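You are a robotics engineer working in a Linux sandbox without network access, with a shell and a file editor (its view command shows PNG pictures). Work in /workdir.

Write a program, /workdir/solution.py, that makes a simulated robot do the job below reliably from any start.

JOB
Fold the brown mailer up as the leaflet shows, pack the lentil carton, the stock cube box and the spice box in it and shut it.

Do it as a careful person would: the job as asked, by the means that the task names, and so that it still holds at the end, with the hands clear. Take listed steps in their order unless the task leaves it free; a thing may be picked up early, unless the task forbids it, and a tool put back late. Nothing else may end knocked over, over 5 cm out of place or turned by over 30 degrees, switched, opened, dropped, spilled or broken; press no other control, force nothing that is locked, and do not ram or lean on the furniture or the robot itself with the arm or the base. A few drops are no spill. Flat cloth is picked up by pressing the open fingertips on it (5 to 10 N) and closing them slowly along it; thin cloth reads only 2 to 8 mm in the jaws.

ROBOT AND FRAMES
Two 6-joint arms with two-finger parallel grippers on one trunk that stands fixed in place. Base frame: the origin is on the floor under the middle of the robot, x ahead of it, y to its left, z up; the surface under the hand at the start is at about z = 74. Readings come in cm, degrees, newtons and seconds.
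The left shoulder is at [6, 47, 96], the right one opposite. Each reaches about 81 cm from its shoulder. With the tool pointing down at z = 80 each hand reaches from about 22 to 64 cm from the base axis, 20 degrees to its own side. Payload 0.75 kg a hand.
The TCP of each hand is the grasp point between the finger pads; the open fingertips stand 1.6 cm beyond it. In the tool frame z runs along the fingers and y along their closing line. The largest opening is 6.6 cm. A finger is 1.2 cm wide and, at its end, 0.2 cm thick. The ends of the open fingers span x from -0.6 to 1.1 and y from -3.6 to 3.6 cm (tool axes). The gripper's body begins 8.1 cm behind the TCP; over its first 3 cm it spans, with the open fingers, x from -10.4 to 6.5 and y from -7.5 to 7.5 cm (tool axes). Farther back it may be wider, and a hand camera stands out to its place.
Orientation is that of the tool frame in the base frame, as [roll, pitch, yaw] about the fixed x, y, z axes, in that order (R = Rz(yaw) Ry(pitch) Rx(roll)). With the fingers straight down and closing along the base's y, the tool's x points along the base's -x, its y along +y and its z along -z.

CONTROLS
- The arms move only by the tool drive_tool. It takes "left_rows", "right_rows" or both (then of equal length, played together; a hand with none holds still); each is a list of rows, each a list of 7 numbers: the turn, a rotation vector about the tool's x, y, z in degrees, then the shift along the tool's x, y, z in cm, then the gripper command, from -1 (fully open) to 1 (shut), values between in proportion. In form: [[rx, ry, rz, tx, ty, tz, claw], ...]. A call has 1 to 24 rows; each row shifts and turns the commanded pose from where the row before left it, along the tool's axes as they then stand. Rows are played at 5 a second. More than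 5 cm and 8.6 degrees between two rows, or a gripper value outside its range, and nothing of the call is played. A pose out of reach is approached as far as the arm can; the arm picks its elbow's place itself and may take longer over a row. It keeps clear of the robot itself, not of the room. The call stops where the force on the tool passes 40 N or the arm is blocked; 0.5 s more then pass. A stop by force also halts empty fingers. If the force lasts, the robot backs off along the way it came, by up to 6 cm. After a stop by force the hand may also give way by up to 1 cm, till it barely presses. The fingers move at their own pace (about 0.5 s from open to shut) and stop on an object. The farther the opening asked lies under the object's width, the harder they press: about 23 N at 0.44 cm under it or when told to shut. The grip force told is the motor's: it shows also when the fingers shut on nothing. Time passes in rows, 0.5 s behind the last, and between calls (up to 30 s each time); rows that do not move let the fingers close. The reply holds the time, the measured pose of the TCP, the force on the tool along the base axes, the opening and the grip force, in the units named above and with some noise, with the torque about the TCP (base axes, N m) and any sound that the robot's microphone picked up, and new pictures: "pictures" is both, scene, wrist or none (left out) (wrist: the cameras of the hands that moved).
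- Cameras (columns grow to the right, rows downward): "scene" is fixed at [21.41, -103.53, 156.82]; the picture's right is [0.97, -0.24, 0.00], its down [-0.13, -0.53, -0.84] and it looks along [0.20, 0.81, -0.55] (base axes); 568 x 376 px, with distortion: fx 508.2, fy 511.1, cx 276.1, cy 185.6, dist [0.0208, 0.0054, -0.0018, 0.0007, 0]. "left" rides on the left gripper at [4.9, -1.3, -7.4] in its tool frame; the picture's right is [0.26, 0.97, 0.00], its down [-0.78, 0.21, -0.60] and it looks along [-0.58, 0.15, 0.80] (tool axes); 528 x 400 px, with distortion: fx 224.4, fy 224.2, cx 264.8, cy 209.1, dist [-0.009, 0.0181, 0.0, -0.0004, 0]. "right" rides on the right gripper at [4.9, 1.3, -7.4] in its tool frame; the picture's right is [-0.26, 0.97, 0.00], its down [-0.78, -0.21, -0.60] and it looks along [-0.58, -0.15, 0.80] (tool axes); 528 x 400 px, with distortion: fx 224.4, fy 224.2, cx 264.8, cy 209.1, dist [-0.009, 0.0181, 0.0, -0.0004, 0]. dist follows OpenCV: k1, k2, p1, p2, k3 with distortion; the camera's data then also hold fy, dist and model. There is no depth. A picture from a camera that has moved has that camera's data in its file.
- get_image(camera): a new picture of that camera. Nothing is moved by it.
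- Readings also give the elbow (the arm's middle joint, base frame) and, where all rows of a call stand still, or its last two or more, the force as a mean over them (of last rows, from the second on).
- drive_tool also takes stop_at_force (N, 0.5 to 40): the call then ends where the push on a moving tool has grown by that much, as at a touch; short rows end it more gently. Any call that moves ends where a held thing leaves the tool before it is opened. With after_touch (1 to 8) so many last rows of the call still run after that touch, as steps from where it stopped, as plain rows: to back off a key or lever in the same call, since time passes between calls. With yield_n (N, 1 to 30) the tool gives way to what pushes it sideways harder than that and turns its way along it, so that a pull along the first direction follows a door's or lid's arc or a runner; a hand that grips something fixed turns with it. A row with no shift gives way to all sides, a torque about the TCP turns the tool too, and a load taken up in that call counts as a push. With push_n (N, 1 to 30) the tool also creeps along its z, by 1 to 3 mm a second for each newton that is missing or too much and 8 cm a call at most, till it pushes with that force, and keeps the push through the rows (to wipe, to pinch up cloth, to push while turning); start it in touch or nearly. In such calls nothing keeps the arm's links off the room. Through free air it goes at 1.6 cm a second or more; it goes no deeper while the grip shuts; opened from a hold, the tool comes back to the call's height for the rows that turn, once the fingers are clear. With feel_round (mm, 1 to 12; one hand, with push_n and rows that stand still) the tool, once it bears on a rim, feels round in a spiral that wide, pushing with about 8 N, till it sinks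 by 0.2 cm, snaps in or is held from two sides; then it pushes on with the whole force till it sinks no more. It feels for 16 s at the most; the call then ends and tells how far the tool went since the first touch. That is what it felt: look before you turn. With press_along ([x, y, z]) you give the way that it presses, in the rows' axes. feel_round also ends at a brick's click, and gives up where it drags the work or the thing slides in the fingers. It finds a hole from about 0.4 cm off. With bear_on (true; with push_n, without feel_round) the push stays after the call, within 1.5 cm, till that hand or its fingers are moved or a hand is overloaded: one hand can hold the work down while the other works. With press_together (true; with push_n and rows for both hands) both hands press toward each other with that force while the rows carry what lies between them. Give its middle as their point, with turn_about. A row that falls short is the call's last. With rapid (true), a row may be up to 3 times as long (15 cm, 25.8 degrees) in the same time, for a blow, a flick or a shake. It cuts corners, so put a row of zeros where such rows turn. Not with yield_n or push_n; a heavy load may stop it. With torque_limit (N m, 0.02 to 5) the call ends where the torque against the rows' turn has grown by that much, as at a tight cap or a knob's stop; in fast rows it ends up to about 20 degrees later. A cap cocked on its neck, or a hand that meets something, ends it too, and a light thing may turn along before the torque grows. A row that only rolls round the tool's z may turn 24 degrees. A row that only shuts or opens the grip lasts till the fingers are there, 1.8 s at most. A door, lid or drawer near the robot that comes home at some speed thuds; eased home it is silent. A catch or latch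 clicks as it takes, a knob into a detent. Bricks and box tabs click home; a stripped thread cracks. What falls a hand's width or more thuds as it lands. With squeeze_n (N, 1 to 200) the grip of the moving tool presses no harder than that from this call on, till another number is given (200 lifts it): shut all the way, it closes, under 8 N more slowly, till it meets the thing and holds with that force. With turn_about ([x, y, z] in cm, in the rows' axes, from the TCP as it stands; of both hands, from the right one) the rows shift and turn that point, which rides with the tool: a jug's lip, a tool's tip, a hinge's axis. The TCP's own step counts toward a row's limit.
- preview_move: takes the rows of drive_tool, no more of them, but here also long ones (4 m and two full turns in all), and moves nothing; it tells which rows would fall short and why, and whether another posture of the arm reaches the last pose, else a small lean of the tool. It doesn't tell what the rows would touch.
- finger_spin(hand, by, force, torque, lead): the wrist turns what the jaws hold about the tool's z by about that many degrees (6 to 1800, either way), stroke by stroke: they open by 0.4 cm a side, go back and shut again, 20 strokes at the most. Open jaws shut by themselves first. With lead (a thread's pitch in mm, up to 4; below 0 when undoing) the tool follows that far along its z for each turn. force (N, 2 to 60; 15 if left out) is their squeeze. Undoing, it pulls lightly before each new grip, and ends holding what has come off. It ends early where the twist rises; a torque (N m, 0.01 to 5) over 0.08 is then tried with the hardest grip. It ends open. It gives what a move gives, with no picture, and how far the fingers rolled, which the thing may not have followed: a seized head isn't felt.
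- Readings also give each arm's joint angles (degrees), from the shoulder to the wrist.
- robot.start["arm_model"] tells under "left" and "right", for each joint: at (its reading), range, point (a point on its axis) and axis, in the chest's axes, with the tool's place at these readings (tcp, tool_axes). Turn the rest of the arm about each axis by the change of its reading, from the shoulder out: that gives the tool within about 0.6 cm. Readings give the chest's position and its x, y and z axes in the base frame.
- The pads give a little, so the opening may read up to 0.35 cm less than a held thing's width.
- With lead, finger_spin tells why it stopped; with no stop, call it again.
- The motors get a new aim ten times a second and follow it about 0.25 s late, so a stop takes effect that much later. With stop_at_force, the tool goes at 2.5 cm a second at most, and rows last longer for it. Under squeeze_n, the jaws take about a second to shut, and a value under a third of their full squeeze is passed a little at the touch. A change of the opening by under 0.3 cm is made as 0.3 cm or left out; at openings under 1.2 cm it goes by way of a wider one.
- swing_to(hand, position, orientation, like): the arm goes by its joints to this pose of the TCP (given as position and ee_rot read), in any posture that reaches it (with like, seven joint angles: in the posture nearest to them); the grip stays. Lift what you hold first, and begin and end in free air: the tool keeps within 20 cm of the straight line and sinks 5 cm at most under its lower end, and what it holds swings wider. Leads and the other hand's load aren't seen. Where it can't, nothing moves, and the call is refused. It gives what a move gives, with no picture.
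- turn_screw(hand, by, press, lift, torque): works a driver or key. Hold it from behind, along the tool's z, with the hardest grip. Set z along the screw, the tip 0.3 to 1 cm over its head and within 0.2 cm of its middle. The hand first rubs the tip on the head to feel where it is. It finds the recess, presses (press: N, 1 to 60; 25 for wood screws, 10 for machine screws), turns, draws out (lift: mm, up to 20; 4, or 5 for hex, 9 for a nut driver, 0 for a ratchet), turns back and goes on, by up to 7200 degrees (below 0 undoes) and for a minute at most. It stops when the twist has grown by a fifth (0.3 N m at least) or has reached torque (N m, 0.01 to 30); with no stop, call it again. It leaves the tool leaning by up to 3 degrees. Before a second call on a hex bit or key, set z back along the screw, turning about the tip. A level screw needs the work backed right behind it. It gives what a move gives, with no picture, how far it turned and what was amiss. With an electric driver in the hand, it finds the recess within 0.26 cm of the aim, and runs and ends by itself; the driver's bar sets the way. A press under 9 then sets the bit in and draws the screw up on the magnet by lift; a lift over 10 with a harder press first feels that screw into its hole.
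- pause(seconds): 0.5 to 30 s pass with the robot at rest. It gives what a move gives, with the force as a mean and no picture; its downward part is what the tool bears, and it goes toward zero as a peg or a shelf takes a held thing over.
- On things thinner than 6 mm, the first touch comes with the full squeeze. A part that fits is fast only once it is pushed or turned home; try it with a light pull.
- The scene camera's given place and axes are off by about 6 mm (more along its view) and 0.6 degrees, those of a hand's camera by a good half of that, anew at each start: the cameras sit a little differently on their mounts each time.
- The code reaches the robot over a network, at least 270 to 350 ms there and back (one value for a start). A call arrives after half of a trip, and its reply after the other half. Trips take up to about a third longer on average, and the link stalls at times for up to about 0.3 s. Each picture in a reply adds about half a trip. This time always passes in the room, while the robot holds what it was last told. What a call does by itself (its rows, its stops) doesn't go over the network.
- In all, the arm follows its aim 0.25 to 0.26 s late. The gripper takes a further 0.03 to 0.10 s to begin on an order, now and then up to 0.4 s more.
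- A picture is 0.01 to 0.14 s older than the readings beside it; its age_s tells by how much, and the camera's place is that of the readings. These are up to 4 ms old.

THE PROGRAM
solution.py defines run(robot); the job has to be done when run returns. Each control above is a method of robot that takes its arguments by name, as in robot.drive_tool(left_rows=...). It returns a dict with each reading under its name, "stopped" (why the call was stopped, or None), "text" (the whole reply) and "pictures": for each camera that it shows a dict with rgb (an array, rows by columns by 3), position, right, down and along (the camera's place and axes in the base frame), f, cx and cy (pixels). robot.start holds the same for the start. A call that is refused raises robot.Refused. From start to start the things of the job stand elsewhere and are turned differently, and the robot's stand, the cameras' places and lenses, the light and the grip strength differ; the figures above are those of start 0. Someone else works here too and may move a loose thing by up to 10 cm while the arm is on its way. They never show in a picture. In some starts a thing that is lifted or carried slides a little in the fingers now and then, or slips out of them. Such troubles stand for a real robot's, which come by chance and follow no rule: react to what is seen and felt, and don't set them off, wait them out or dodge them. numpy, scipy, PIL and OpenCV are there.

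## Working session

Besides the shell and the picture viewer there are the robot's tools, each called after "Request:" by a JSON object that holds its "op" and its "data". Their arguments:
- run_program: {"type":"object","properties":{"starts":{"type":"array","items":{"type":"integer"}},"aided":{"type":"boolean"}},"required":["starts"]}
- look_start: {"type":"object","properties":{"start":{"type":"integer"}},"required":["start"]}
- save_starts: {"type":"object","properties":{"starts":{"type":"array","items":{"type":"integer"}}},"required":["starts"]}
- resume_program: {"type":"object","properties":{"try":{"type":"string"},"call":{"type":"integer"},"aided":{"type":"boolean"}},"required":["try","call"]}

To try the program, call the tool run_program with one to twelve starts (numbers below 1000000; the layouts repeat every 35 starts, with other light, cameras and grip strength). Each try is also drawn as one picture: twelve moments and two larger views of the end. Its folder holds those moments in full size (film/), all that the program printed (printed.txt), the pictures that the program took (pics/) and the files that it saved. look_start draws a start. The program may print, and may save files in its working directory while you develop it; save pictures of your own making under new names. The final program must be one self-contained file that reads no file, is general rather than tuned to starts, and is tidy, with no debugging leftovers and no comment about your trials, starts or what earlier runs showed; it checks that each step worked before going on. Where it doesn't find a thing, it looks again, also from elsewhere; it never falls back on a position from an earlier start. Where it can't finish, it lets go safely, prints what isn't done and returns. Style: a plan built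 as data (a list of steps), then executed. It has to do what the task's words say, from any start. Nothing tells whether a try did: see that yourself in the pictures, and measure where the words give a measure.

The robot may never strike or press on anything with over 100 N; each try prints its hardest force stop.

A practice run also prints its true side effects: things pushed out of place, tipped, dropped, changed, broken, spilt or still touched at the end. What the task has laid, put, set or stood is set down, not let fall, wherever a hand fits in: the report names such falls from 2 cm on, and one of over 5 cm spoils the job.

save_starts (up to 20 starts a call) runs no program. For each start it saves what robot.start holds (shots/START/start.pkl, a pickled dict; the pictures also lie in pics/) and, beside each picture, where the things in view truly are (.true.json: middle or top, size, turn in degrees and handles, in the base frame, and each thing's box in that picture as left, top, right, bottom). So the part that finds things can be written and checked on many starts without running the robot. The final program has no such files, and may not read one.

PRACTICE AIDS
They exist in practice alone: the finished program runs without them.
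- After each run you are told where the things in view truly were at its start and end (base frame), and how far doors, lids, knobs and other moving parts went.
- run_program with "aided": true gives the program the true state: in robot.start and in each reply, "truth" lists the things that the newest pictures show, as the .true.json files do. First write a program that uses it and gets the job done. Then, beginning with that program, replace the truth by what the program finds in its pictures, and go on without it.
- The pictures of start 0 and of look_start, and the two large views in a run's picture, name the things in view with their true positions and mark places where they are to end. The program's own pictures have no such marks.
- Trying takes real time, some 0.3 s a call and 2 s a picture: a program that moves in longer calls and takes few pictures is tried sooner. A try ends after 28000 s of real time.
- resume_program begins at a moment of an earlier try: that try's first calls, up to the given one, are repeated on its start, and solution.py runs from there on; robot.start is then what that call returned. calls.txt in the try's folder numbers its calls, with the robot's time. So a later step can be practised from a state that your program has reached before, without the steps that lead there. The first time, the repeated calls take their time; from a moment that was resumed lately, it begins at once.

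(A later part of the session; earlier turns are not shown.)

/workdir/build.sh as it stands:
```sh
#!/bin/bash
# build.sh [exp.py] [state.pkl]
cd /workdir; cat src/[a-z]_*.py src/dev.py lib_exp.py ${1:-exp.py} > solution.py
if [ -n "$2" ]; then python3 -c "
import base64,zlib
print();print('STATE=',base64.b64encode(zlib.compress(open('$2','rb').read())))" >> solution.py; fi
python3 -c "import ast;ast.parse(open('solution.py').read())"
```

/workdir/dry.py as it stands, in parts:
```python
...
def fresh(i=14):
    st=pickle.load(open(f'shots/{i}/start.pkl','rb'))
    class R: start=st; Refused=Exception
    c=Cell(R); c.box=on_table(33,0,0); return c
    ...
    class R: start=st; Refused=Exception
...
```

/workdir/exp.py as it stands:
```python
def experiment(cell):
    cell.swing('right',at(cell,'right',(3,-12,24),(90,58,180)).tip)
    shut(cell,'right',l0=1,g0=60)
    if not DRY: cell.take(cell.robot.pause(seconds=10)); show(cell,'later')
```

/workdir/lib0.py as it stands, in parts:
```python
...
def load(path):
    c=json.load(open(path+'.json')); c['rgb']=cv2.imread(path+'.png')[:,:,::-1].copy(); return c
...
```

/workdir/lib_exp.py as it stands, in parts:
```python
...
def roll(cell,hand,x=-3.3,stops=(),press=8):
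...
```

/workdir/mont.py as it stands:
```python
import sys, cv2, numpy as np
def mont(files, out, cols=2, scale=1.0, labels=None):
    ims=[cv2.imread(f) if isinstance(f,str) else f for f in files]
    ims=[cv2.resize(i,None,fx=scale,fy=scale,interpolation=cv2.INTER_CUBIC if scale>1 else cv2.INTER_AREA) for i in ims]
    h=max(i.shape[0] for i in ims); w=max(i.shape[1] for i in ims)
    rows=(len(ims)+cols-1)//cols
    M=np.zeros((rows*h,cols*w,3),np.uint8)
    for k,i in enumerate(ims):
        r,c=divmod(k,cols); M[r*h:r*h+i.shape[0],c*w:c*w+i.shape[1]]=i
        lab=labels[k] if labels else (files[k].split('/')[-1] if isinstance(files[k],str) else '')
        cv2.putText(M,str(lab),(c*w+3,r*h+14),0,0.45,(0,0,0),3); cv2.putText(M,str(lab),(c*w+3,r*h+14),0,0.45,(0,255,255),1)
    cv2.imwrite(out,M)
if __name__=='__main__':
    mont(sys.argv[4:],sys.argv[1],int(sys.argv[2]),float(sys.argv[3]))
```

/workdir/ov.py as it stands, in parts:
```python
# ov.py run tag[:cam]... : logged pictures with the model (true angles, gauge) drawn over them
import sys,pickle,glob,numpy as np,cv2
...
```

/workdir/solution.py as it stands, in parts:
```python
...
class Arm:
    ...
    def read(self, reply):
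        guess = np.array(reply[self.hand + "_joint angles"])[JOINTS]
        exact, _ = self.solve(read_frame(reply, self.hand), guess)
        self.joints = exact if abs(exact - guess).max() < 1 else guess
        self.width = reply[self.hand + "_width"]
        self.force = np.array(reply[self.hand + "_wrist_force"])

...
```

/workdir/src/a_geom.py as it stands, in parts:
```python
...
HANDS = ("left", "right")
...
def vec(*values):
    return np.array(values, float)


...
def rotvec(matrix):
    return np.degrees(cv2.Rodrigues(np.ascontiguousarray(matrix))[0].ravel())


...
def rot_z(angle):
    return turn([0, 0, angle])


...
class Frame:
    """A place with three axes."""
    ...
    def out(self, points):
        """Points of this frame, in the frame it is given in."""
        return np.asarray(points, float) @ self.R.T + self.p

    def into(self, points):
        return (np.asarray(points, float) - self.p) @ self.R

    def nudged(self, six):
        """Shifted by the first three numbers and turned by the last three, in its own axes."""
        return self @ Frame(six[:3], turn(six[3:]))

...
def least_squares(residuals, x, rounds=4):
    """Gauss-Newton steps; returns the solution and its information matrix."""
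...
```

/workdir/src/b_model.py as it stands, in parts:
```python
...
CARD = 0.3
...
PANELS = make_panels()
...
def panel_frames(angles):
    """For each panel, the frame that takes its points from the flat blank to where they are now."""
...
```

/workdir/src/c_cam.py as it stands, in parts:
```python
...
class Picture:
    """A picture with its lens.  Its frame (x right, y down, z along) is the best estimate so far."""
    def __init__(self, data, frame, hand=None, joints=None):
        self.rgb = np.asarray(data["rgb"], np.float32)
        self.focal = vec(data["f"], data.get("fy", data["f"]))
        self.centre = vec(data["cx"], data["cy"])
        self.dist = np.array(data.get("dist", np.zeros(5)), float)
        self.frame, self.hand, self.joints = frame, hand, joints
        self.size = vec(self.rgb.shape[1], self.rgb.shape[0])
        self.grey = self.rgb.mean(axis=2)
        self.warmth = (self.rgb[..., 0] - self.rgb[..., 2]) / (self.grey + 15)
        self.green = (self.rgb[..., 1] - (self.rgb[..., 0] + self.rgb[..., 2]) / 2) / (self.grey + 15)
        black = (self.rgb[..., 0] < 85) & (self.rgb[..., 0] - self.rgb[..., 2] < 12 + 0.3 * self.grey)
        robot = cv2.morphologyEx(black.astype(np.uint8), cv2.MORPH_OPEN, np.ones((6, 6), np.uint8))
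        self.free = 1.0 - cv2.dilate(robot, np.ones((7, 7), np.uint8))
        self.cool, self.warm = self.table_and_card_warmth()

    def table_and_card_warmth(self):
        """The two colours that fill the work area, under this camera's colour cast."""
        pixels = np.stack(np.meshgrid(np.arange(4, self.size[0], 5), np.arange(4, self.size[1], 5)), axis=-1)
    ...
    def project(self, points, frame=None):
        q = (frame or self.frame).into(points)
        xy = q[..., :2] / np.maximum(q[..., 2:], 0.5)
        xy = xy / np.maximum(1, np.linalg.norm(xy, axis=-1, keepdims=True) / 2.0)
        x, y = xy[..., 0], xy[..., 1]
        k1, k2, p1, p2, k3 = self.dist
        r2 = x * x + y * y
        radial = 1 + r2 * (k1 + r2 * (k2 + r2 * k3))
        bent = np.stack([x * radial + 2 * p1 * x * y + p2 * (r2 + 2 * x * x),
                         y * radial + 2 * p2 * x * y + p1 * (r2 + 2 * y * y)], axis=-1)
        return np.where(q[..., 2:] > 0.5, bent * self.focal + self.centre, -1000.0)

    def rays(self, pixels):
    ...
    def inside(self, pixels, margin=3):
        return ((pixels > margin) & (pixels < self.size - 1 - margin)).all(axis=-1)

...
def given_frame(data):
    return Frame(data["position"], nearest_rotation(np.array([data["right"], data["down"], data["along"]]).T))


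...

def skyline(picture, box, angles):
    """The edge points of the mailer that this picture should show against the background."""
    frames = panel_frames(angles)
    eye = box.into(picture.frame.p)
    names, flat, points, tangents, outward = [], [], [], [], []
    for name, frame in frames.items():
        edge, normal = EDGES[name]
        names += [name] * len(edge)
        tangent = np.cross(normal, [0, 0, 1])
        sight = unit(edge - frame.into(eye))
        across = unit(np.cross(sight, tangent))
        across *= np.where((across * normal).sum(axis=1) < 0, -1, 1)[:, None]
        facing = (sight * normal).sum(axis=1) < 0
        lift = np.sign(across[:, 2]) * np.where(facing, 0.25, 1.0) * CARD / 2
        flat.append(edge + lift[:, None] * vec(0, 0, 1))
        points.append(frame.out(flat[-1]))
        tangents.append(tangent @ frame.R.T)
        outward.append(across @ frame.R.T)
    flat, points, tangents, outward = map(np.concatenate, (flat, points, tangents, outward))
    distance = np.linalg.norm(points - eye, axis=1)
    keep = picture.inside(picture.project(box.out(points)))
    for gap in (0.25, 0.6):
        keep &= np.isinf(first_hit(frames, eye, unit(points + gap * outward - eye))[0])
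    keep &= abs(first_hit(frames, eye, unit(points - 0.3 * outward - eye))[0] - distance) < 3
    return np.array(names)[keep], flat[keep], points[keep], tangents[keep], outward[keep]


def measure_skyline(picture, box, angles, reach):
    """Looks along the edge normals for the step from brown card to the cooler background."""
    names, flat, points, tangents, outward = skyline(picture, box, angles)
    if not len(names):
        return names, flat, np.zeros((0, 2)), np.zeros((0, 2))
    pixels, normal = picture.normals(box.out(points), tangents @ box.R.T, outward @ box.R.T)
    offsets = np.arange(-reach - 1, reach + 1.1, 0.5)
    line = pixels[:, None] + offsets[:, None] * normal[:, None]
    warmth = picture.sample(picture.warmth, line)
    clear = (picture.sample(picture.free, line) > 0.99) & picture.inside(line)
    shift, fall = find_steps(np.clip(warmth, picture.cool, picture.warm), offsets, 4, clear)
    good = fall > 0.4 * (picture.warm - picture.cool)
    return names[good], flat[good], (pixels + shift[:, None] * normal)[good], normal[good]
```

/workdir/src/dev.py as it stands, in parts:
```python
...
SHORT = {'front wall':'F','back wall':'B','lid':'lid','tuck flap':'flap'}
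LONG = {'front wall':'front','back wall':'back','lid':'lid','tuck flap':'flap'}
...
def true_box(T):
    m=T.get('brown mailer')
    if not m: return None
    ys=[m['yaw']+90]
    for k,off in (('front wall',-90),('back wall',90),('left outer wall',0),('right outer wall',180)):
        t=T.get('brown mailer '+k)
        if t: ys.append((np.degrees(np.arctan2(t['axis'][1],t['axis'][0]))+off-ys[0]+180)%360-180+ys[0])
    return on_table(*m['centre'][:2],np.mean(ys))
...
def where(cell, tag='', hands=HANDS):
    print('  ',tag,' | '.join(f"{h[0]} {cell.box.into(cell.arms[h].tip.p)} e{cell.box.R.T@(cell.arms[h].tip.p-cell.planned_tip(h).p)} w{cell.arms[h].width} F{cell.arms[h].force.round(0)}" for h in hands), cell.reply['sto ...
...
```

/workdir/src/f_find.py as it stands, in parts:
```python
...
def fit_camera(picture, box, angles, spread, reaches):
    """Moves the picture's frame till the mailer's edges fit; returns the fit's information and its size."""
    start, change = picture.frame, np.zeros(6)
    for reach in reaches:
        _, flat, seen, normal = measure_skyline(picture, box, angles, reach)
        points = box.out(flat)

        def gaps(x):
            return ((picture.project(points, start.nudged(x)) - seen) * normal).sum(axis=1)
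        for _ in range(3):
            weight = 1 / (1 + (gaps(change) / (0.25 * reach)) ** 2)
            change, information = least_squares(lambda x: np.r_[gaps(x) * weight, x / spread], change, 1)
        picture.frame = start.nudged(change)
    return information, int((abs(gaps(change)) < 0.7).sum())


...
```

```bash
cd /workdir && for r in 023 029 040 043 044 047 048 049; do echo "#### $r"; sed -n '/^def experiment/,/^STATE=/p' runs/${r}_start14/solution.py | grep -v '^STATE=' | grep -v '^$' | cut -c1-330; done; cat runs/029_start14/printed.txt | cut -c1-200
```

```text
#### 023
def experiment(cell):
    L=lambda *a,**k:at(cell,'left',*a,**k); R=lambda *a,**k:at(cell,'right',*a,**k)
    for _ in range(2): drag(cell,on_table(33.8,1.5,14)); show(cell,'drag')
    go(cell,left=[L((0,-25,12),(90,10,0))],right=[R((-3,-9,9),(45,0,-45)),R((-7,-7,8),(0,0,-90))])
    checkpoint(cell,'drag')
    nail(cell,'right',(-11.68,-7.5),0,-90,W=6.1,rock=42,squeeze=10,press=22,tilt=1.3)
    checkpoint(cell,'fn')
#### 029
def experiment(cell):
    L=lambda *a,**k:at(cell,'left',*a,**k); R=lambda *a,**k:at(cell,'right',*a,**k)
    go(cell,right=[R((-3,-15,9),(45,0,0)),R((0,-19,9),(90,0,90))])
    nail(cell,'right',(0,-21.97),90,90)
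    go(cell,right=[R((-8,-13,8),(90,0,90))])
    nail(cell,'right',(-8.6,-15.03),90,90,rock=40)
    go(cell,right=[R((0,-20,12),(90,10,0))],left=[L((0,-20,10),(90,0,90))])
    nail(cell,'left',(0,-21.97),90,90)
    go(cell,left=[L((8,-13,8),(90,0,90))])
    nail(cell,'left',(8.6,-15.03),90,90,rock=37)
    checkpoint(cell,'ear')
    cell.angles={'left inner':15,'right inner':15}
    hold(cell,'right',(-3,0),(70,35,0),w=5,force=20)
    swing(cell,'left','back',top=156,dwell=3)
    for _ in range(2): drag(cell,on_table(42,2,6),x=-2.5,w=5); show(cell,'drag')
    checkpoint(cell,'back')
    go(cell,left=[L((-2,-8,10),(82,15,0))],right=[R((-6,-20,12),(70,10,0))])
    hold(cell,'left',(-1.2,-1),(82,20,0),w=3.6,force=18)
    swing(cell,'right','front',top=156,dwell=3)
    checkpoint(cell,'front')
#### 040
def experiment(cell):
    L=lambda *a,**k:at(cell,'left',*a,**k); R=lambda *a,**k:at(cell,'right',*a,**k)
    cell.angles={'left inner':15,'right inner':15}
    hold(cell,'right',(-3,0),(70,35,0),w=5,force=22)
    swing(cell,'left','back',top=158,dwell=25); show(cell,'b',('scene','right'))
    for _ in range(2): drag(cell,on_table(42,4,4),x=-2.5,w=5); show(cell,'drag')
    checkpoint(cell,'back')
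    go(cell,left=[L((-2,-8,10),(82,15,0))],right=[R((-6,-20,12),(70,10,0))])
    hold(cell,'left',(-1.2,-1),(82,20,0),w=3.6,force=22)
    swing(cell,'right','front',top=158,skew0=5,dwell=25); show(cell,'f',('scene','right'))
    checkpoint(cell,'front')
#### 043
def experiment(cell):
    L=lambda *a,**k:at(cell,'left',*a,**k); R=lambda *a,**k:at(cell,'right',*a,**k)
    cell.angles.update(back=78,front=80)
    for hand in ('right','left'):
        o=OTHER[hand]
        go(cell,**{o:[at(cell,o,(-1,-8,11),(90,15,0))],hand:[at(cell,hand,(0,-21,12),(90,45,0))]})
        hold(cell,o,(-1.5,-4),(90,20,0),w=3.6,force=14)
        for wall in ('back','front'): ear_in(cell,hand,wall,top=166)
        lift_off(cell,o,at(cell,o,(-1,-6,9),(90,15,0)),at(cell,o,(-1,-20,12),(90,15,0)))
    show(cell,'all',('scene','left','right'))
    checkpoint(cell,'ears')
    if not DRY:
        go(cell,left=[Goal(cell.planned_tip('left'))]); print(cell.reply['text']); print(cell.robot.preview_move(left_rows=[[0,0,0,0,0,0,0]]))
#### 044
def experiment(cell):
    L=lambda *a,**k:at(cell,'left',*a,**k); R=lambda *a,**k:at(cell,'right',*a,**k)
    cell.angles.update(back=76,front=76)
    go(cell,right=[R((-1,-8,11),side(15))],left=[L((-9,-16,12),(90,40,0),0)])
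    hold(cell,'right',(-1.8,-4.5),side(18),w=0,force=16)
    H=(75,45,0)
    go(cell,left=[L((-10,-8,8),H),L((-9,-7.5,4.5),H),L((-5.9,-7.5,4.5),H,pace=0.5)]); show(cell,'F',sync=False)
    go(cell,left=[L((-8,-7.5,4.5),H,pace=0.3),L((-9,-16,10),H)])
    H=(100,50,0)
    go(cell,left=[L((12,-19,11),H),L((12,-11.5,11),H),L((5.6,-11.5,11),H,pace=0.5)]); show(cell,'B',sync=False)
    go(cell,left=[L((9.5,-11.5,11),H,pace=0.3),L((10,-19,11),H),L((-1,-22,12),(90,45,90))]); show(cell,'B0',('scene','left'))
    checkpoint(cell,'upright')
    roll(cell,'left',stops=('half','up','near','shut'))
    t=cell.planned_tip('left')
    go(cell,left=[Goal(t,2)]); say(cell); show(cell,'o2',('scene','left'))
    go(cell,left=[Goal(t,4)]); say(cell); show(cell,'o4',('scene','left'))
    checkpoint(cell,'side1')
#### 047
def experiment(cell):
    cell.angles.update(back=87,front=86,**{f'{h} {w} ear':90 for h in HANDS for w in ('front','back')})
    roll(cell,'left',stops=('over','near','shut','o2','o4'))
    checkpoint(cell,'side1')
#### 048
def experiment(cell):
    L=lambda *a,**k:at(cell,'left',*a,**k); R=lambda *a,**k:at(cell,'right',*a,**k)
    cell.angles.update({'left top':90,'left inner':90})
    lift_off(cell,'right',R((-2.3,-4.5,8),side(18)),R((-2,-19,12),(90,30,0)))
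    t=cell.planned_tip('left'); go(cell,left=[Goal(t,0)]); rel=cell.box.inverse()@t; cell.box=on_table(41.5,9,0)
    go(cell,left=[Goal(cell.box@rel,0,1)],settle=0.1);  go(cell,left=[Goal(cell.box@rel,0,push=(0,0,-8))])
    if not DRY: print((cell.gauge.inverse()@cell.box).p,rotvec((cell.gauge.inverse()@cell.box).R)); show(cell,'moved')
    go(cell,right=[R((0,-23,12),(90,50,90))])
    checkpoint(cell,'before2')
    roll(cell,'right',stops=('held','over','near','shut','o3'))
    go(cell,left=[Goal(cell.planned_tip('left'),0),Goal(cell.planned_tip('left'),3)]); show(cell,'free')
    checkpoint(cell,'side2')
    seat(cell)
    checkpoint(cell,'seated')
#### 049
def experiment(cell):
    roll(cell,'right',stops=('near','shut','slid','o1'))
    go(cell,left=[Goal(cell.planned_tip('left'),0),Goal(cell.planned_tip('left'),2)]); show(cell,'free')
    checkpoint(cell,'side2')
    seat(cell)
    checkpoint(cell,'seated')
[off] [33.1, 1.9, 74.2] 13.2 Rt=1 Ri=14
[off] [33.1, 2.8, 74.2] 13.9 Rfe=19 Rt=1 Ri=14
[off] [33.3, 2.0, 74.2] 13.3 Lt=1 Li=14 Rfe=19 Rt=1 Ri=14
[off] [33.5, 1.4, 74.1] 12.8 Lbe=17 Li=14 Rfe=19 Ri=14
== checkpoint ear: call 130
[pre] [33.6, 1.7, 74.1] 12.7 Lbe=17 Li=14 Rfe=19
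[in] [33.7, 1.7, 74.1] 12.5 Lbe=50 Li=14 Rfe=19
[top] [33.3, 1.9, 74.3] 12.8 t1 B=146 Lbe=-37 Li=14 Ri=14
[top] [32.8, 2.1, 74.4] 11.0 t1 B=149 Lfe=1 Lbe=-39 Lo=2 Li=14 Ri=14
[rel] [32.4, 2.0, 74.1] 8.0 Lfe=1 Lbe=-5 Li=14 Rfe=19 Rbe=-14 Ri=14
   dragged l [-2.9 12.2  0.6] e[-0.4  0.2  0.1] w4.96 F[-7.  4.  5.] | r [ -2.6 -11.    0.6] e[-0.1  1.   0.1] w4.96 F[-6. -1.  5.] 
[drag] [39.4, 2.0, 74.2] 3.3 B=79 Lfe=1 Lbe=-5 Li=14 Rfe=19 Rbe=-14 Ri=14
   dragged l [-3.  12.3  0.5] e[-0.5  0.3  0.1] w4.96 F[-5.  2.  6.] | r [ -2.8 -12.4   0.6] e[-0.3 -0.4  0.1] w4.93 F[-7. -6.  6.] 
[drag] [40.4, 2.0, 74.1] 4.0 B=79 Lfe=1 Lbe=-5 Li=14 Rfe=16 Rbe=-14 Ri=14
== checkpoint back: call 195
   STOP out of reach
    l [-1.   1.   0.5] e[ 0.2 -0.   0. ] w3.58 F[-3.  5. 26.] | r [ -8.9 -14.9   6.2] e[0. 0. 0.] w3.97 F[-2. -4.  6.] 
[stop] [40.7, 1.6, 74.1] 4.5 B=79 Lfe=1 Lbe=-5 Rfe=16 Rbe=-14 Ri=14
['e "solution.py", line 908, in experiment', 'File "solution.py", line 869, in swing', 'ile "solution.py", line 866, in <lambda>', 'File "solution.py", line 814, in go', '<run_path>.Failed: stop']
```

```bash
cd /workdir && for r in 040 043 044 047 048 049; do echo "#### $r"; grep '^\[' runs/${r}_start14/printed.txt | cut -c1-150; done
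```

```text
#### 040
[pre] [33.5, 1.4, 74.1] 12.8 Lbe=17 Li=14 Rfe=19
[in] [33.5, 1.4, 74.1] 12.8 Lbe=49 Li=14 Rfe=19
[top] [30.7, 2.1, 74.2] -2.2 B=144 Lfe=1 Lbe=-32 Li=14 Rbe=-14 Ri=14
[top] [30.4, 2.2, 74.2] -4.0 B=146 Lfe=1 Lbe=-32 Li=14 Rbe=-24 Ri=14
[rel] [33.3, 1.3, 74.1] 12.1 Lfe=1 Lbe=-3 Li=14 Rfe=19 Ri=14
[b] [33.3, 1.3, 74.1] 12.1 Lfe=1 Lbe=-3 Li=14 Rfe=19 Rbe=-11 Ri=14
[drag] [39.5, 3.3, 74.2] 3.6 Lfe=1 Lbe=-3 Li=14 Rfe=19 Rbe=-11 Ri=14
[drag] [40.6, 3.7, 74.2] 4.0 Lfe=1 Lbe=-3 Li=14 Rfe=19 Rbe=-11 Ri=14
[pre] [40.7, 3.7, 74.1] 4.0 B=79 Lfe=1 Lbe=-3 Rfe=19 Ri=14
[in] [40.7, 3.7, 74.1] 4.0 B=79 Lfe=1 Lbe=-3 Rfe=50 Ri=14
[top] [44.2, 2.7, 74.2] -12.1 F=143 B=79 Lfe=-12 Li=14 Rfe=-32 Rbe=-11 Ri=14
[top] [44.2, 2.8, 74.2] -12.1 F=144 B=79 Lfe=-17 Li=14 Rfe=-32 Rbe=-11 Ri=14
[rel] [40.8, 3.7, 74.2] 2.2 Lfe=-6 Lbe=-4 Li=14 Rfe=-3 Rbe=-11 Ri=14
[f] [40.8, 3.7, 74.2] 2.2 Lfe=-6 Li=14 Rfe=-3 Rbe=-11 Ri=14
#### 043
[ear] [40.8, 3.7, 74.1] 2.2 F=84 B=73 Lfe=-6 Lbe=-4 Rbe=161
[eared] [40.8, 3.6, 74.1] 2.2 F=84 B=73 Lfe=-6 Lbe=-4 Rfe=-2 Rbe=92 Ri=14
[ear] [40.8, 3.6, 74.1] 2.2 F=74 B=73 Lbe=-4 Rfe=156 Rbe=92 Ri=14
[eared] [40.9, 3.6, 74.1] 2.2 F=74 B=73 Lbe=-4 Rfe=90 Rbe=92 Ri=14
[ear] [40.9, 3.8, 74.1] 1.8 F=74 B=73 Lbe=161 Rfe=90 Rbe=92 Ri=14
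[eared] [40.9, 3.8, 74.1] 1.8 F=74 B=73 Lbe=92 Li=14 Rfe=90 Rbe=92 Ri=14
[ear] [40.9, 3.8, 74.1] 1.8 F=75 B=73 Lfe=160 Lbe=92 Li=14 Rfe=90 Rbe=92 Ri=14
[eared] [40.9, 3.8, 74.1] 1.8 F=75 B=73 Lfe=92 Lbe=92 Li=14 Rfe=90 Rbe=92 Ri=14
[all] [41.0, 3.8, 74.1] 1.8 Lfe=92 Lbe=92 Li=14 Rfe=90 Rbe=92 Ri=14
#### 044
[F] [41.0, 3.8, 74.1] 1.8 F=92 B=73 Lfe=92 Lbe=92 Li=14 Rfe=90 Rbe=92
[B] [41.0, 3.8, 74.1] 1.8 F=86 B=92 lid=4 Lfe=92 Lbe=92 Lw=5 Rfe=90 Rbe=92
[B0] [41.0, 3.8, 74.1] 1.8 F=86 B=87 lid=2 Li=14 Lw=2 Rfe=90 Rbe=92 Ri=14
[half] [41.0, 3.8, 74.1] 1.8 F=86 B=87 Lfe=92 Lbe=92 Lo=81 Lt=6 Li=23 Lw=2 Rfe=90 Rbe=92
[up] [41.0, 3.8, 74.1] 1.8 F=86 B=87 Lfe=92 Lbe=92 Lo=90 Lt=16 Li=49 Lw=2 Rfe=90 Rbe=92
[near] [41.0, 3.8, 74.1] 1.8 F=86 B=87 Lfe=90 Lbe=90 Lo=90 Lt=39 Li=129 Lw=1 Rfe=90 Rbe=92
[shut] [41.0, 3.8, 74.1] 1.8 F=86 B=88 Lfe=90 Lbe=90 Lo=90 Lt=57 Li=122 Lw=1 Rfe=90 Rbe=92
[o2] [41.0, 3.8, 74.1] 1.8 F=86 B=88 Lfe=90 Lbe=90 Lo=90 Lt=46 Li=119 Rfe=90 Rbe=92
[o4] [41.0, 3.8, 74.1] 1.8 F=86 B=87 Lfe=89 Lbe=89 Lo=88 Lt=41 Li=112 Rfe=90 Rbe=92
#### 047
[over] [41.0, 3.8, 74.1] 1.8 F=86 B=87 Lfe=90 Lbe=92 Lo=90 Lt=98 Li=35 Rfe=90 Rbe=92
[near] [41.0, 3.7, 74.1] 1.8 F=86 B=86 Lfe=90 Lbe=90 Lo=90 Lt=70 Li=109 Rfe=90 Rbe=92
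[shut] [41.0, 3.7, 74.1] 1.8 F=86 B=86 Lfe=90 Lbe=90 Lo=90 Lt=72 Li=109 Rfe=90 Rbe=92
[o2] [41.0, 3.7, 74.1] 1.8 F=86 B=86 Lfe=90 Lbe=90 Lo=90 Lt=77 Li=102 Rfe=90 Rbe=92
[o4] [41.0, 3.7, 74.1] 1.8 F=86 B=86 Lfe=90 Lbe=90 Lo=90 Lt=78 Li=102 Rfe=90 Rbe=92
#### 048
[40.7  8.8 74. ] [ 0.   0.  -0.1]
[moved] [40.6, 8.5, 74.2] 0.0 F=86 B=86 Lfe=90 Lbe=90 Lo=90 Lt=79 Li=101 Lw=1 Ri=14
[held] [40.8, 8.7, 74.1] 0.7 F=87 Lfe=90 Lbe=90 Lo=90 Lt=80 Li=100 Lw=1 Rfe=90 Rbe=92 Ro=88 Rt=93 Ri=32
[over] [40.8, 8.7, 74.1] 0.7 F=88 B=87 Lfe=90 Lbe=90 Lo=90 Lt=80 Li=100 Lw=1 Rfe=90 Ro=88 Rt=98 Ri=35
[near] [40.6, 8.7, 74.2] 0.0 F=88 B=88 Lfe=90 Lo=90 Lt=80 Li=100 Lw=1 Rfe=90 Ro=90 Rt=70 Ri=108
[shut] [40.7, 8.7, 74.2] 0.0 F=86 Lfe=90 Lo=90 Lt=80 Li=100 Lw=1 Rfe=90 Ro=90 Rt=70 Ri=110
[o3] [40.7, 8.7, 74.2] 0.0 F=87 Lfe=90 Lo=90 Lt=80 Li=100 Lw=1 Rfe=89 Ro=89 Rt=70 Ri=96
[free] [40.5, 7.9, 74.1] 1.1 F=87 B=87 Lfe=90 Lo=90 Lt=81 Li=99 Lw=1 Rfe=89 Ro=88 Rt=71 Ri=86
[seat] [36.9, 9.5, 74.4] -7.6 t3 F=88 B=88 Lfe=90 Lo=90 Lt=81 Li=99 Lw=-2 Rfe=88 Rbe=88 Ro=50 Rt=52 Ri=62 Rw=-4
[seated] [37.1, 9.3, 74.1] -7.3 Lfe=90 Lo=90 Lt=81 Li=99 Rfe=88 Rbe=88 Ro=50 Rt=52 Ri=62 Rw=-2
#### 049
[near] [40.7, 8.7, 74.2] 0.0 F=87 Lfe=90 Lo=90 Lt=80 Li=100 Lw=1 Rfe=90 Rbe=90 Ro=90 Rt=70 Ri=109
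[shut] [40.7, 8.8, 74.2] 0.0 F=87 Lfe=90 Lo=90 Lt=80 Li=100 Lw=1 Rfe=90 Ro=90 Rt=71 Ri=109
[slid] [40.8, 8.8, 74.2] 0.0 F=87 Lfe=90 Lo=90 Lt=80 Li=100 Lw=1 Rfe=90 Ro=90 Rt=72 Ri=108
[o1] [40.8, 8.9, 74.1] 0.0 F=88 Lfe=90 Lo=90 Lt=80 Li=100 Lw=1 Rfe=90 Ro=90 Rt=76 Ri=104
[free] [40.8, 8.9, 74.1] 0.0 F=88 Lfe=90 Lo=90 Lt=80 Li=99 Lw=1 Rfe=90 Ro=90 Rt=76 Ri=103
[seat] [40.7, 8.9, 74.1] 0.0 F=89 B=89 Lfe=90 Lo=90 Lt=86 Li=93 Lw=1 Rfe=90 Ro=90 Rt=81 Ri=99
[seated] [40.7, 8.9, 74.1] 0.0 F=89 B=89 Lo=90 Lt=86 Li=93 Lw=1 Ro=90 Rt=81 Ri=99
```

```bash
cd /workdir && cat lib0.py | head -30; cat > t5.py <<'E'
from dry import *
from mont import mont
import json
ims=[]
for i in (0,3,9,14,21,30):
    st=pickle.load(open(f'shots/{i}/start.pkl','rb')); d=st['pictures']['scene']; p=Picture(d,given_frame(d))
    y,x=np.meshgrid(np.arange(65,-50,-0.22),np.arange(85,10,-0.22)); px=p.project(np.stack([x,y,74+0*x],-1)).astype(np.float32)
    im=cv2.remap(np.asarray(d['rgb'],np.uint8)[:,:,::-1].copy(),px[...,0],px[...,1],cv2.INTER_CUBIC)
    for gx in range(20,85,10):
        r=int((85-gx)/0.22); cv2.line(im,(0,r),(im.shape[1],r),(0,160,255),1); cv2.putText(im,str(gx),(2,r),0,0.4,(0,0,255))
    for gy in range(-40,65,10):
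        c=int((65-gy)/0.22); cv2.line(im,(c,0),(c,im.shape[0]),(0,160,255),1); cv2.putText(im,str(gy),(c,im.shape[0]-3),0,0.4,(0,0,255))
    ims.append(im)
mont(ims,'v/a.png',3,1.0,['0','3','9','14','21','30'])
E
python3 t5.py
```

```text
import numpy as np, cv2, pickle, json
from scipy.spatial.transform import Rotation as Rot
def RPY(r): return Rot.from_euler('xyz',r,degrees=True).as_matrix()
def Rz(a): return Rot.from_euler('z',a,degrees=True).as_matrix()
def Ry(a): return Rot.from_euler('y',a,degrees=True).as_matrix()
def Rx(a): return Rot.from_euler('x',a,degrees=True).as_matrix()
DOWN=np.diag([-1.,1,-1])
def camR(c):
    R=np.array([c['right'],c['down'],c['along']],float).T
    u,s,vt=np.linalg.svd(R); return u@vt
def proj(c,P,R=None,p=None):
    R=camR(c) if R is None else R; p=np.array(c['position']) if p is None else p
    Q=(np.asarray(P,float)-p)@R
    x=Q[...,0]/Q[...,2]; y=Q[...,1]/Q[...,2]; k1,k2,p1,p2,k3=c['dist']; r2=x*x+y*y
    d=1+k1*r2+k2*r2*r2
    return np.stack([c['f']*(x*d+2*p1*x*y+p2*(r2+2*x*x))+c['cx'], c['fy']*(y*d+p1*(r2+2*y*y)+2*p2*x*y)+c['cy']],-1)
def ray(c,uv):
    K=np.array([[c['f'],0,c['cx']],[0,c['fy'],c['cy']],[0,0,1]])
    n=cv2.undistortPoints(np.array(uv,float).reshape(-1,1,2),K,np.array(c['dist'],float)).reshape(-1,2)
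    return np.c_[n,np.ones(len(n))]
def onplane(c,uv,z):
    d=ray(c,uv)@camR(c).T; p=np.array(c['position']); return p+d*((z-p[2])/d[:,2])[:,None]
def load(path):
    c=json.load(open(path+'.json')); c['rgb']=cv2.imread(path+'.png')[:,:,::-1].copy(); return c
def truth(i):
    T={}
    for c in ['scene','left','right']:
        for t in json.load(open(f'shots/{i}/pics/000_{c}.true.json'))['things']: T[t['name']]=t
    return T
def rv(v): return Rot.from_rotvec(v).as_matrix()
```

View /workdir/v/a.png

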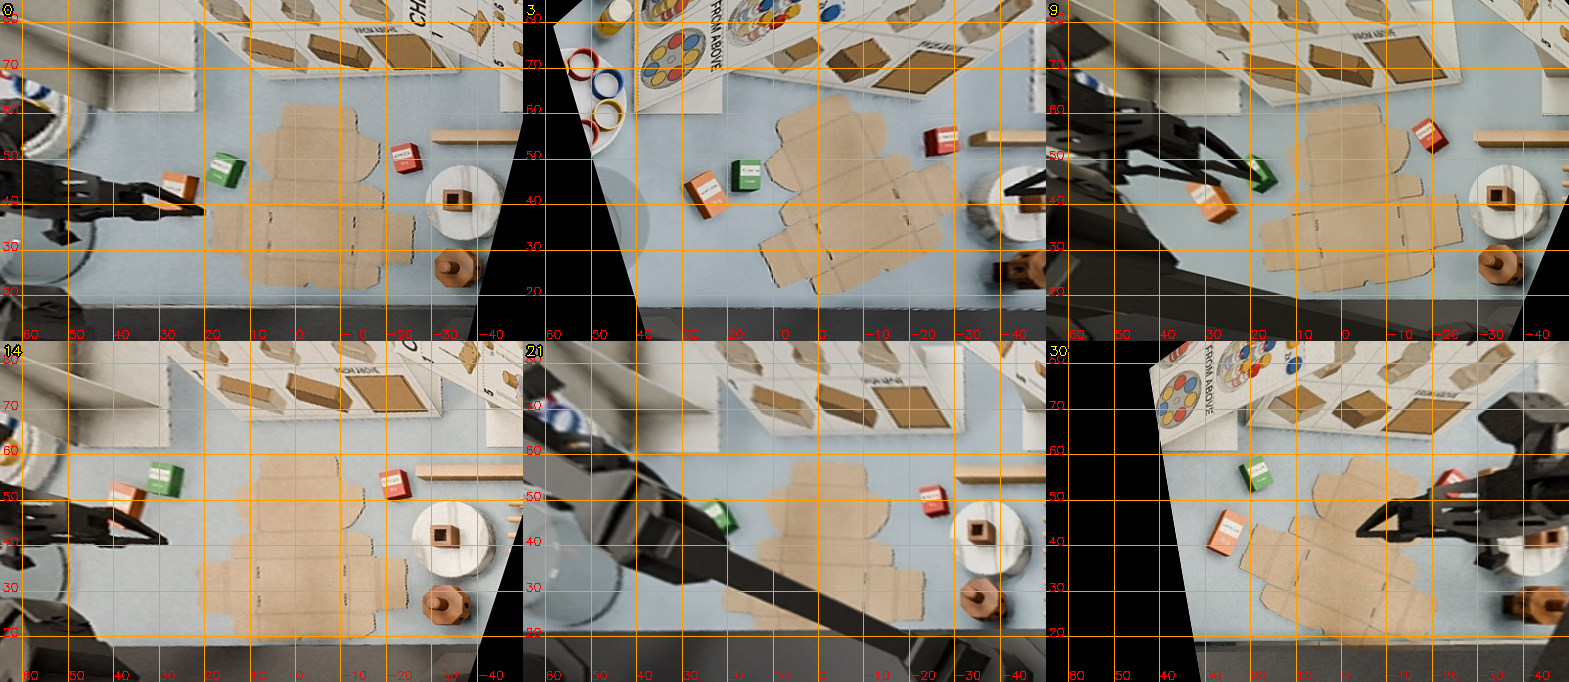

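```bash
cd /workdir && python3 - <<'E'
s=open('src/c_cam.py').read()
s=s.replace("        return np.where(q[..., 2:] > 0.5, bent * self.focal + self.centre, -1000.0)\n","        return bent * self.focal + self.centre\n")
s=s.replace("""        self.cool, self.warm = self.table_and_card_warmth()
""","""        self.cool, self.warm = self.table_and_card_warmth()
        brown = np.clip(2 * (self.warmth - self.cool) / (self.warm - self.cool) - 1, -1, 1)
        self.brown = (brown * self.free * (abs(self.green) < 0.1)).astype(np.float32)
""")
open('src/c_cam.py','w').write(s)
E
cat > src/g_track.py <<'E'


# ---------------------------------------------------------------- following the mailer as it is folded

RIMS = {name: np.concatenate([np.linspace([*a, CARD / 2], [*b, CARD / 2], 1 + int(np.hypot(*np.subtract(b, a)) / 3),
                                          endpoint=False) for a, b in zip(panel[3], np.roll(panel[3], -1, axis=0))])
        for name, panel in PANELS.items()}
RIM_ENDS = np.cumsum([len(rim) for rim in RIMS.values()])[:-1]


def shifted(box, x):
    return Frame(box.p + vec(x[0], x[1], 0), rot_z(x[2]) @ box.R)


def brown_covered(pictures, box, angles):
    """The brown area (cm2) that the mailer would cover in these pictures, less the area of other colours."""
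    frames = panel_frames(angles)
    points = box.out(np.concatenate([frames[name].out(rim) for name, rim in RIMS.items()]))
    total = 0.0
    for picture in pictures:
        brown = picture.brown[::2, ::2]
        mask = np.zeros(brown.shape, np.uint8)
        for rim in np.split(np.round(8 * picture.project(points)).astype(np.int32), RIM_ENDS):
            cv2.fillPoly(mask, [rim], 1, shift=4)
        total += brown[mask > 0].sum() * (2 * np.linalg.norm(picture.frame.p - box.p) / picture.focal[0]) ** 2
    return total


def rough_fit(pictures, box, angles, doubts):
    """Climbs to the place and angles that cover most brown; very doubtful angles are tried over their whole range."""
    names = list(doubts)
    spread = np.r_[2.0, 2.0, 6.0, [doubts[name] for name in names]]
    start = np.r_[0.0, 0.0, 0.0, [angles.get(name, 0.0) for name in names]]

    def score(x):
        fit = brown_covered(pictures, shifted(box, x), {**angles, **dict(zip(names, x[3:]))})
        return fit - 1.5 * np.minimum(((x - start) / spread) ** 2, 3).sum()

    best, x = score(start), start
    for scale in (2, 1, 1, 0.5, 0.25):
        for _ in range(5):
            before = best
            for index, step in enumerate(scale * np.r_[1.5, 1.5, 4, np.full(len(names), 6)]):
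                values = [x[index] - step, x[index] + step]
                if spread[index] >= 25 and scale >= 1:
                    values = np.arange(-10, 111, 8)
                elif index >= 3 and scale > 1:
                    values = []
                for value in values:
                    trial = np.r_[x[:index], value, x[index + 1:]]
                    result = score(trial)
                    if result > best:
                        best, x = result, trial
            if best < before + 2:
                break
    return shifted(box, x), {**angles, **dict(zip(names, x[3:]))}


def fine_fit(pictures, box, angles, expected, doubts):
    """Fits the place and the angles to the edges against the background; also tells how many edge points fit."""
    names = list(doubts)
    count = 3 + len(names)
    wobble = [[0.12] * 3 + [0.35] * 3 if picture.hand else [0.05] * 3 + [0.04] * 3 for picture in pictures]
    spread = np.concatenate([[1.0, 1.0, 3.0], [doubts[name] for name in names], *wobble])
    prior = np.zeros(len(spread))
    prior[3:count] = [expected.get(name, 0.0) for name in names]
    x = np.zeros(len(spread))
    x[3:count] = [angles.get(name, 0.0) for name in names]
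    cameras = [picture.frame for picture in pictures]

    def unpack(x):
        return shifted(box, x), {**angles, **dict(zip(names, x[3:count]))}, [
            camera.nudged(six) for camera, six in zip(cameras, x[count:].reshape(-1, 6))]

    def gaps(x):
        place, folds, frames = unpack(x)
        panels, result = panel_frames(folds), []
        for picture, frame, (owners, flat, seen, normal) in zip(pictures, frames, edges):
            points = flat.copy()
            for name in set(owners):
                points[owners == name] = panels[name].out(flat[owners == name])
            result.append(((picture.project(place.out(points), frame) - seen) * normal).sum(axis=1))
        return np.concatenate(result)

    for reach in (4.0, 2.5, 2.0):
        place, folds, frames = unpack(x)
        edges, scale = [], []
        for picture, frame in zip(pictures, frames):
            size = 3 if picture.hand else 1
            edges.append(measure_skyline(picture, place, folds, reach * size, frame))
            scale += [0.3 * reach * size] * len(edges[-1][0])
        scale = np.array(scale)
        for _ in range(2):
            weight = 1 / (scale * (1 + (gaps(x) / scale) ** 2))
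            x, information = least_squares(lambda x: np.r_[gaps(x) * weight, (x - prior) / spread], x, 1)
    place, folds, _ = unpack(x)
    return place, folds, np.sqrt(np.diag(np.linalg.inv(information)))[:count], int((abs(gaps(x)) < scale).sum())
E
python3 - <<'E'
s=open('/workdir/src/c_cam.py').read()
s=s.replace('''def skyline(picture, box, angles):''','''def skyline(picture, box, angles, camera):''')
s=s.replace("eye = box.into(picture.frame.p)","eye = box.into(camera.p)")
s=s.replace("keep = picture.inside(picture.project(box.out(points)))","keep = picture.inside(picture.project(box.out(points), camera))")
s=s.replace("def measure_skyline(picture, box, angles, reach):","def measure_skyline(picture, box, angles, reach, camera):")
s=s.replace("= skyline(picture, box, angles)","= skyline(picture, box, angles, camera)")
s=s.replace("tangents @ box.R.T, outward @ box.R.T)","tangents @ box.R.T, outward @ box.R.T, camera)")
open('/workdir/src/c_cam.py','w').write(s)
s=open('/workdir/src/f_find.py').read()
s=s.replace("measure_skyline(picture, box, angles, reach)","measure_skyline(picture, box, angles, reach, picture.frame)")
open('/workdir/src/f_find.py','w').write(s)
E
./build.sh exp.py; cat > t6.py <<'E'
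import glob,time,sys
from dry import *
rng=np.random.default_rng(0)
up={f'{h} {k}':90 for h in HANDS for k in ('front ear','back ear','outer','top','inner')}
for run,tags,base in ((29,['off'],{}),(40,['rel','b','drag','f'],{'back':79}),(43,['eared','all'],{'back':75,'front':76}),(44,['B0'],{}),(48,['free','seated'],{}),(49,['seated'],{}),(52,['flapped','winged'],{}),(53,['shut'],{})):
    L=pickle.load(open(glob.glob(f'runs/{run:03d}_*')[0]+'/log.pkl','rb')); groups=[]
    known={}
    for l in L:
        if groups and groups[-1][0]['tag']==l['tag'] and l['cam']!='scene': groups[-1].append(l)
        else: groups.append([l])
    for g in groups:
        T={}
        for l in g: T.update(l['truth'])
        known.update({v:T['brown mailer '+k]['now'] for k,v in LONG.items() if 'brown mailer '+k in T})
        if g[0]['tag'] not in tags or true_box(T) is None: continue
        ang={**(up if run>=48 else {'left inner':14,'right inner':14} if run>29 else {}),**base,**known}
        if run==40 and g[0]['tag'] in('rel','f','b'): ang['back']=79; ang['front']=80 if ang.get('front',0)>100 else 0
        if run==43: ang.update({k:min(v,92) for k,v in ang.items()})
        box=Frame(*g[0]['gauge'])@true_box(T)
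        pics=[Picture(l['data'],Frame(*l['frame']),None if l['cam']=='scene' else l['cam']) for l in g]
        names={29:['left inner','right inner','right front ear','left back ear'],40:['front','back','lid','left inner','right inner']+[k for k in up if 'ear' in k],43:['front','back','lid']+[k for k in up if 'ear' in k],44:['front','back','lid'],48:['right outer','left outer','lid','back'],49:['right outer','left outer','lid','back'],52:['lid','flap','left wing','right wing'],53:['lid']}[run]
        doubts={n:10 for n in names}
        exp={**ang,**{n:ang.get(n,0)+rng.normal()*7 for n in names}}; b0=shifted(box,rng.normal(size=3)*(2,2,5))
        t=time.time(); b1,a1=rough_fit(pics,b0,exp,doubts); t1=time.time(); b2,a2,sd,n=fine_fit(pics,b1,a1,exp,doubts)
        e=lambda b:np.r_[(b.p-box.p)[:2],rotvec(b.R@box.R.T)[2]]
        print(run,g[0]['tag'],len(g),f'{t1-t:.1f}+{time.time()-t1:.1f}s',e(b1),np.array2string(e(b2),precision=2),n,' '.join(f"{SHORT[[k for k,v in LONG.items() if v==m][0]]}{a2[m]-ang.get(m,0):+.0f}~{s:.0f}" for m,s in zip(names,sd[3:])))
E
python3 t6.py
```

```text
29 off 2 0.0+0.1s [ 0.4  0.7 -1.5] [-0.03 -0.12  0.21] 326 Li-0~1 Ri-2~1 Rfe-0~1 Lbe-0~1
29 off 2 0.1+0.1s [ 0.1  0.2 -1.1] [-0.1  -0.14 -0.26] 383 Li-0~1 Ri-2~1 Rfe-2~1 Lbe-4~10
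29 off 2 0.1+0.1s [ 0.1 -0.2 -0.6] [-0.04 -0.14 -0.1 ] 318 Li+0~1 Ri-3~1 Rfe-3~1 Lbe+0~1
29 off 2 0.0+0.1s [-0.2  0.  -0.6] [-0.04 -0.1   0.09] 348 Li+0~1 Ri-2~1 Rfe-3~1 Lbe+1~1
40 rel 2 0.1+0.1s [ 0.1 -0.3 -0.5] [ 0.12 -0.16  0.09] 297 F-0~1 B+6~1 lid-0~1 Li+0~1 Ri-2~1 Lfe-1~1 Lbe-2~1 Rfe-2~1 Rbe-4~10
40 b 2 0.1+0.1s [ 0.   1.5 -0. ] [-0.01  0.01  0.18] 337 F-1~1 B+6~1 lid-1~2 Li-2~1 Ri-3~1 Lfe+0~1 Lbe-1~1 Rfe-3~1 Rbe+15~2
40 drag 1 0.1+0.1s [ 0.3  0.5 -0.5] [ 0.03 -0.27  0.08] 137 F-1~1 B-2~2 lid-11~3 Li+2~2 Ri-0~1 Lfe+2~1 Lbe-3~2 Rfe-1~1 Rbe-3~10
40 drag 1 0.1+0.1s [ 1.8 -0.9 -4.6] [ 0.85 -0.9  -2.5 ] 83 F-4~1 B-1~5 lid+15~7 Li+9~3 Ri+5~2 Lfe-15~10 Lbe+0~10 Rfe+4~2 Rbe+7~1
40 rel 2 0.1+0.1s [ 1.3  2.7 -1.5] [ 0.59  1.59 -0.48] 82 F+2~1 B-6~2 lid+7~2 Li+12~3 Ri-14~2 Lfe-5~2 Lbe+5~2 Rfe-4~1 Rbe-4~2
40 f 2 0.1+0.1s [ 0.7  0.3 -1. ] [-0.02 -0.04  0.15] 373 F+3~1 B-1~1 lid+1~1 Li+0~1 Ri-2~1 Lfe+1~1 Lbe+0~2 Rfe-1~1 Rbe-1~1
43 eared 2 0.1+0.1s [ 1.2  3.7 -4.1] [-0.05  1.54 -0.03] 123 F-7~1 B-6~1 lid+4~2 Lfe-7~10 Lbe+6~10 Rfe-3~2 Rbe-5~10
43 eared 2 0.1+0.1s [-0.8  1.7  1.8] [-0.25  0.08  0.46] 225 F+0~1 B-3~1 lid+2~1 Lfe+5~2 Lbe+5~10 Rfe-2~9 Rbe+10~9
43 eared 2 0.1+0.1s [ 0.5 -0.4  0.9] [ 0.09 -0.27  0.52] 234 F-4~1 B-0~1 lid+0~1 Lfe+2~1 Lbe-1~9 Rfe-8~9 Rbe-11~9
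43 eared 2 0.1+0.1s [ 1.9 -2.1  5.1] [ 0.66 -0.4   1.87] 114 F-6~1 B+0~1 lid+3~1 Lfe+10~10 Lbe+4~9 Rfe+7~10 Rbe+10~10
43 all 3 0.1+0.2s [ 0.2 -0.1  0.4] [-0.11 -0.05  0.5 ] 351 F-0~0 B-1~1 lid+0~1 Lfe-2~6 Lbe+5~9 Rfe-6~10 Rbe-14~10
44 B0 2 0.0+0.1s [ 0.5 -0.4  0.6] [ 0.   -0.1  -0.03] 297 F-1~1 B-1~1 lid+1~1
48 free 1 0.0+0.0s [ 3.3  8.4 13.3] [ 3.45  8.56 11.54] 27 Ro-0~6 Lo-9~3 lid-7~6 B-18~5
48 seated 3 0.1+0.1s [ 0.  -0.1 -0.4] [-0.05  0.12  0.11] 226 Ro-2~1 Lo+3~1 lid+2~1 B-2~1
49 seated 3 0.1+0.2s [0.1 0.1 0.6] [-0.1  -0.03  0.56] 393 Ro+1~1 Lo+0~1 lid+6~1 B-4~1
52 flapped 2 0.1+0.1s [0.2 0.5 1. ] [-0.06 -0.02  0.04] 277 lid-1~0 flap-1~2 Lw+0~1 Rw-1~1
52 winged 2 0.1+0.1s [ 0.7 -0.2  4.3] [ 0.11 -0.03  0.51] 315 lid+3~0 flap+1~1 Lw-3~5 Rw+0~1
52 winged 2 0.1+0.1s [ 0.3  0.4 -0.9] [-0.09 -0.15  0.08] 298 lid-1~0 flap+4~1 Lw-3~4 Rw-2~9
53 shut 2 0.0+0.1s [ 0.   0.2 -1.1] [ 0.07 -0.11 -0.41] 291 lid-7~0
```

```bash
cd /workdir && cat > t7.py <<'E'
import glob
from dry import *
from mont import mont
ims=[]
for run,tag,k in ((48,'free',0),(43,'eared',0),(43,'eared',1),(40,'rel',2),(40,'rel',3),(49,'seated',1)):
    L=pickle.load(open(glob.glob(f'runs/{run:03d}_*')[0]+'/log.pkl','rb')); l=[l for l in L if l['tag']==tag][k]
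    p=Picture(l['data'],Frame(*l['frame'])); im=np.asarray(l['data']['rgb'],np.uint8)[:,:,::-1]
    ims+=[cv2.resize(im,(400,290)),cv2.resize(cv2.cvtColor((127+127*p.brown).astype(np.uint8),cv2.COLOR_GRAY2BGR),(400,290))]; print(p.cool,p.warm)
mont(ims,'v/a.png',4,1.0,['']*12)
E
python3 t7.py
```

```text
0.009478673 0.2580447196960449
0.009860318 0.2899453043937683
0.01875 0.25
0.009933775 0.2698570191860199
0.0151770655 0.22203946113586426
-0.0048387097 0.30444401502609253
```

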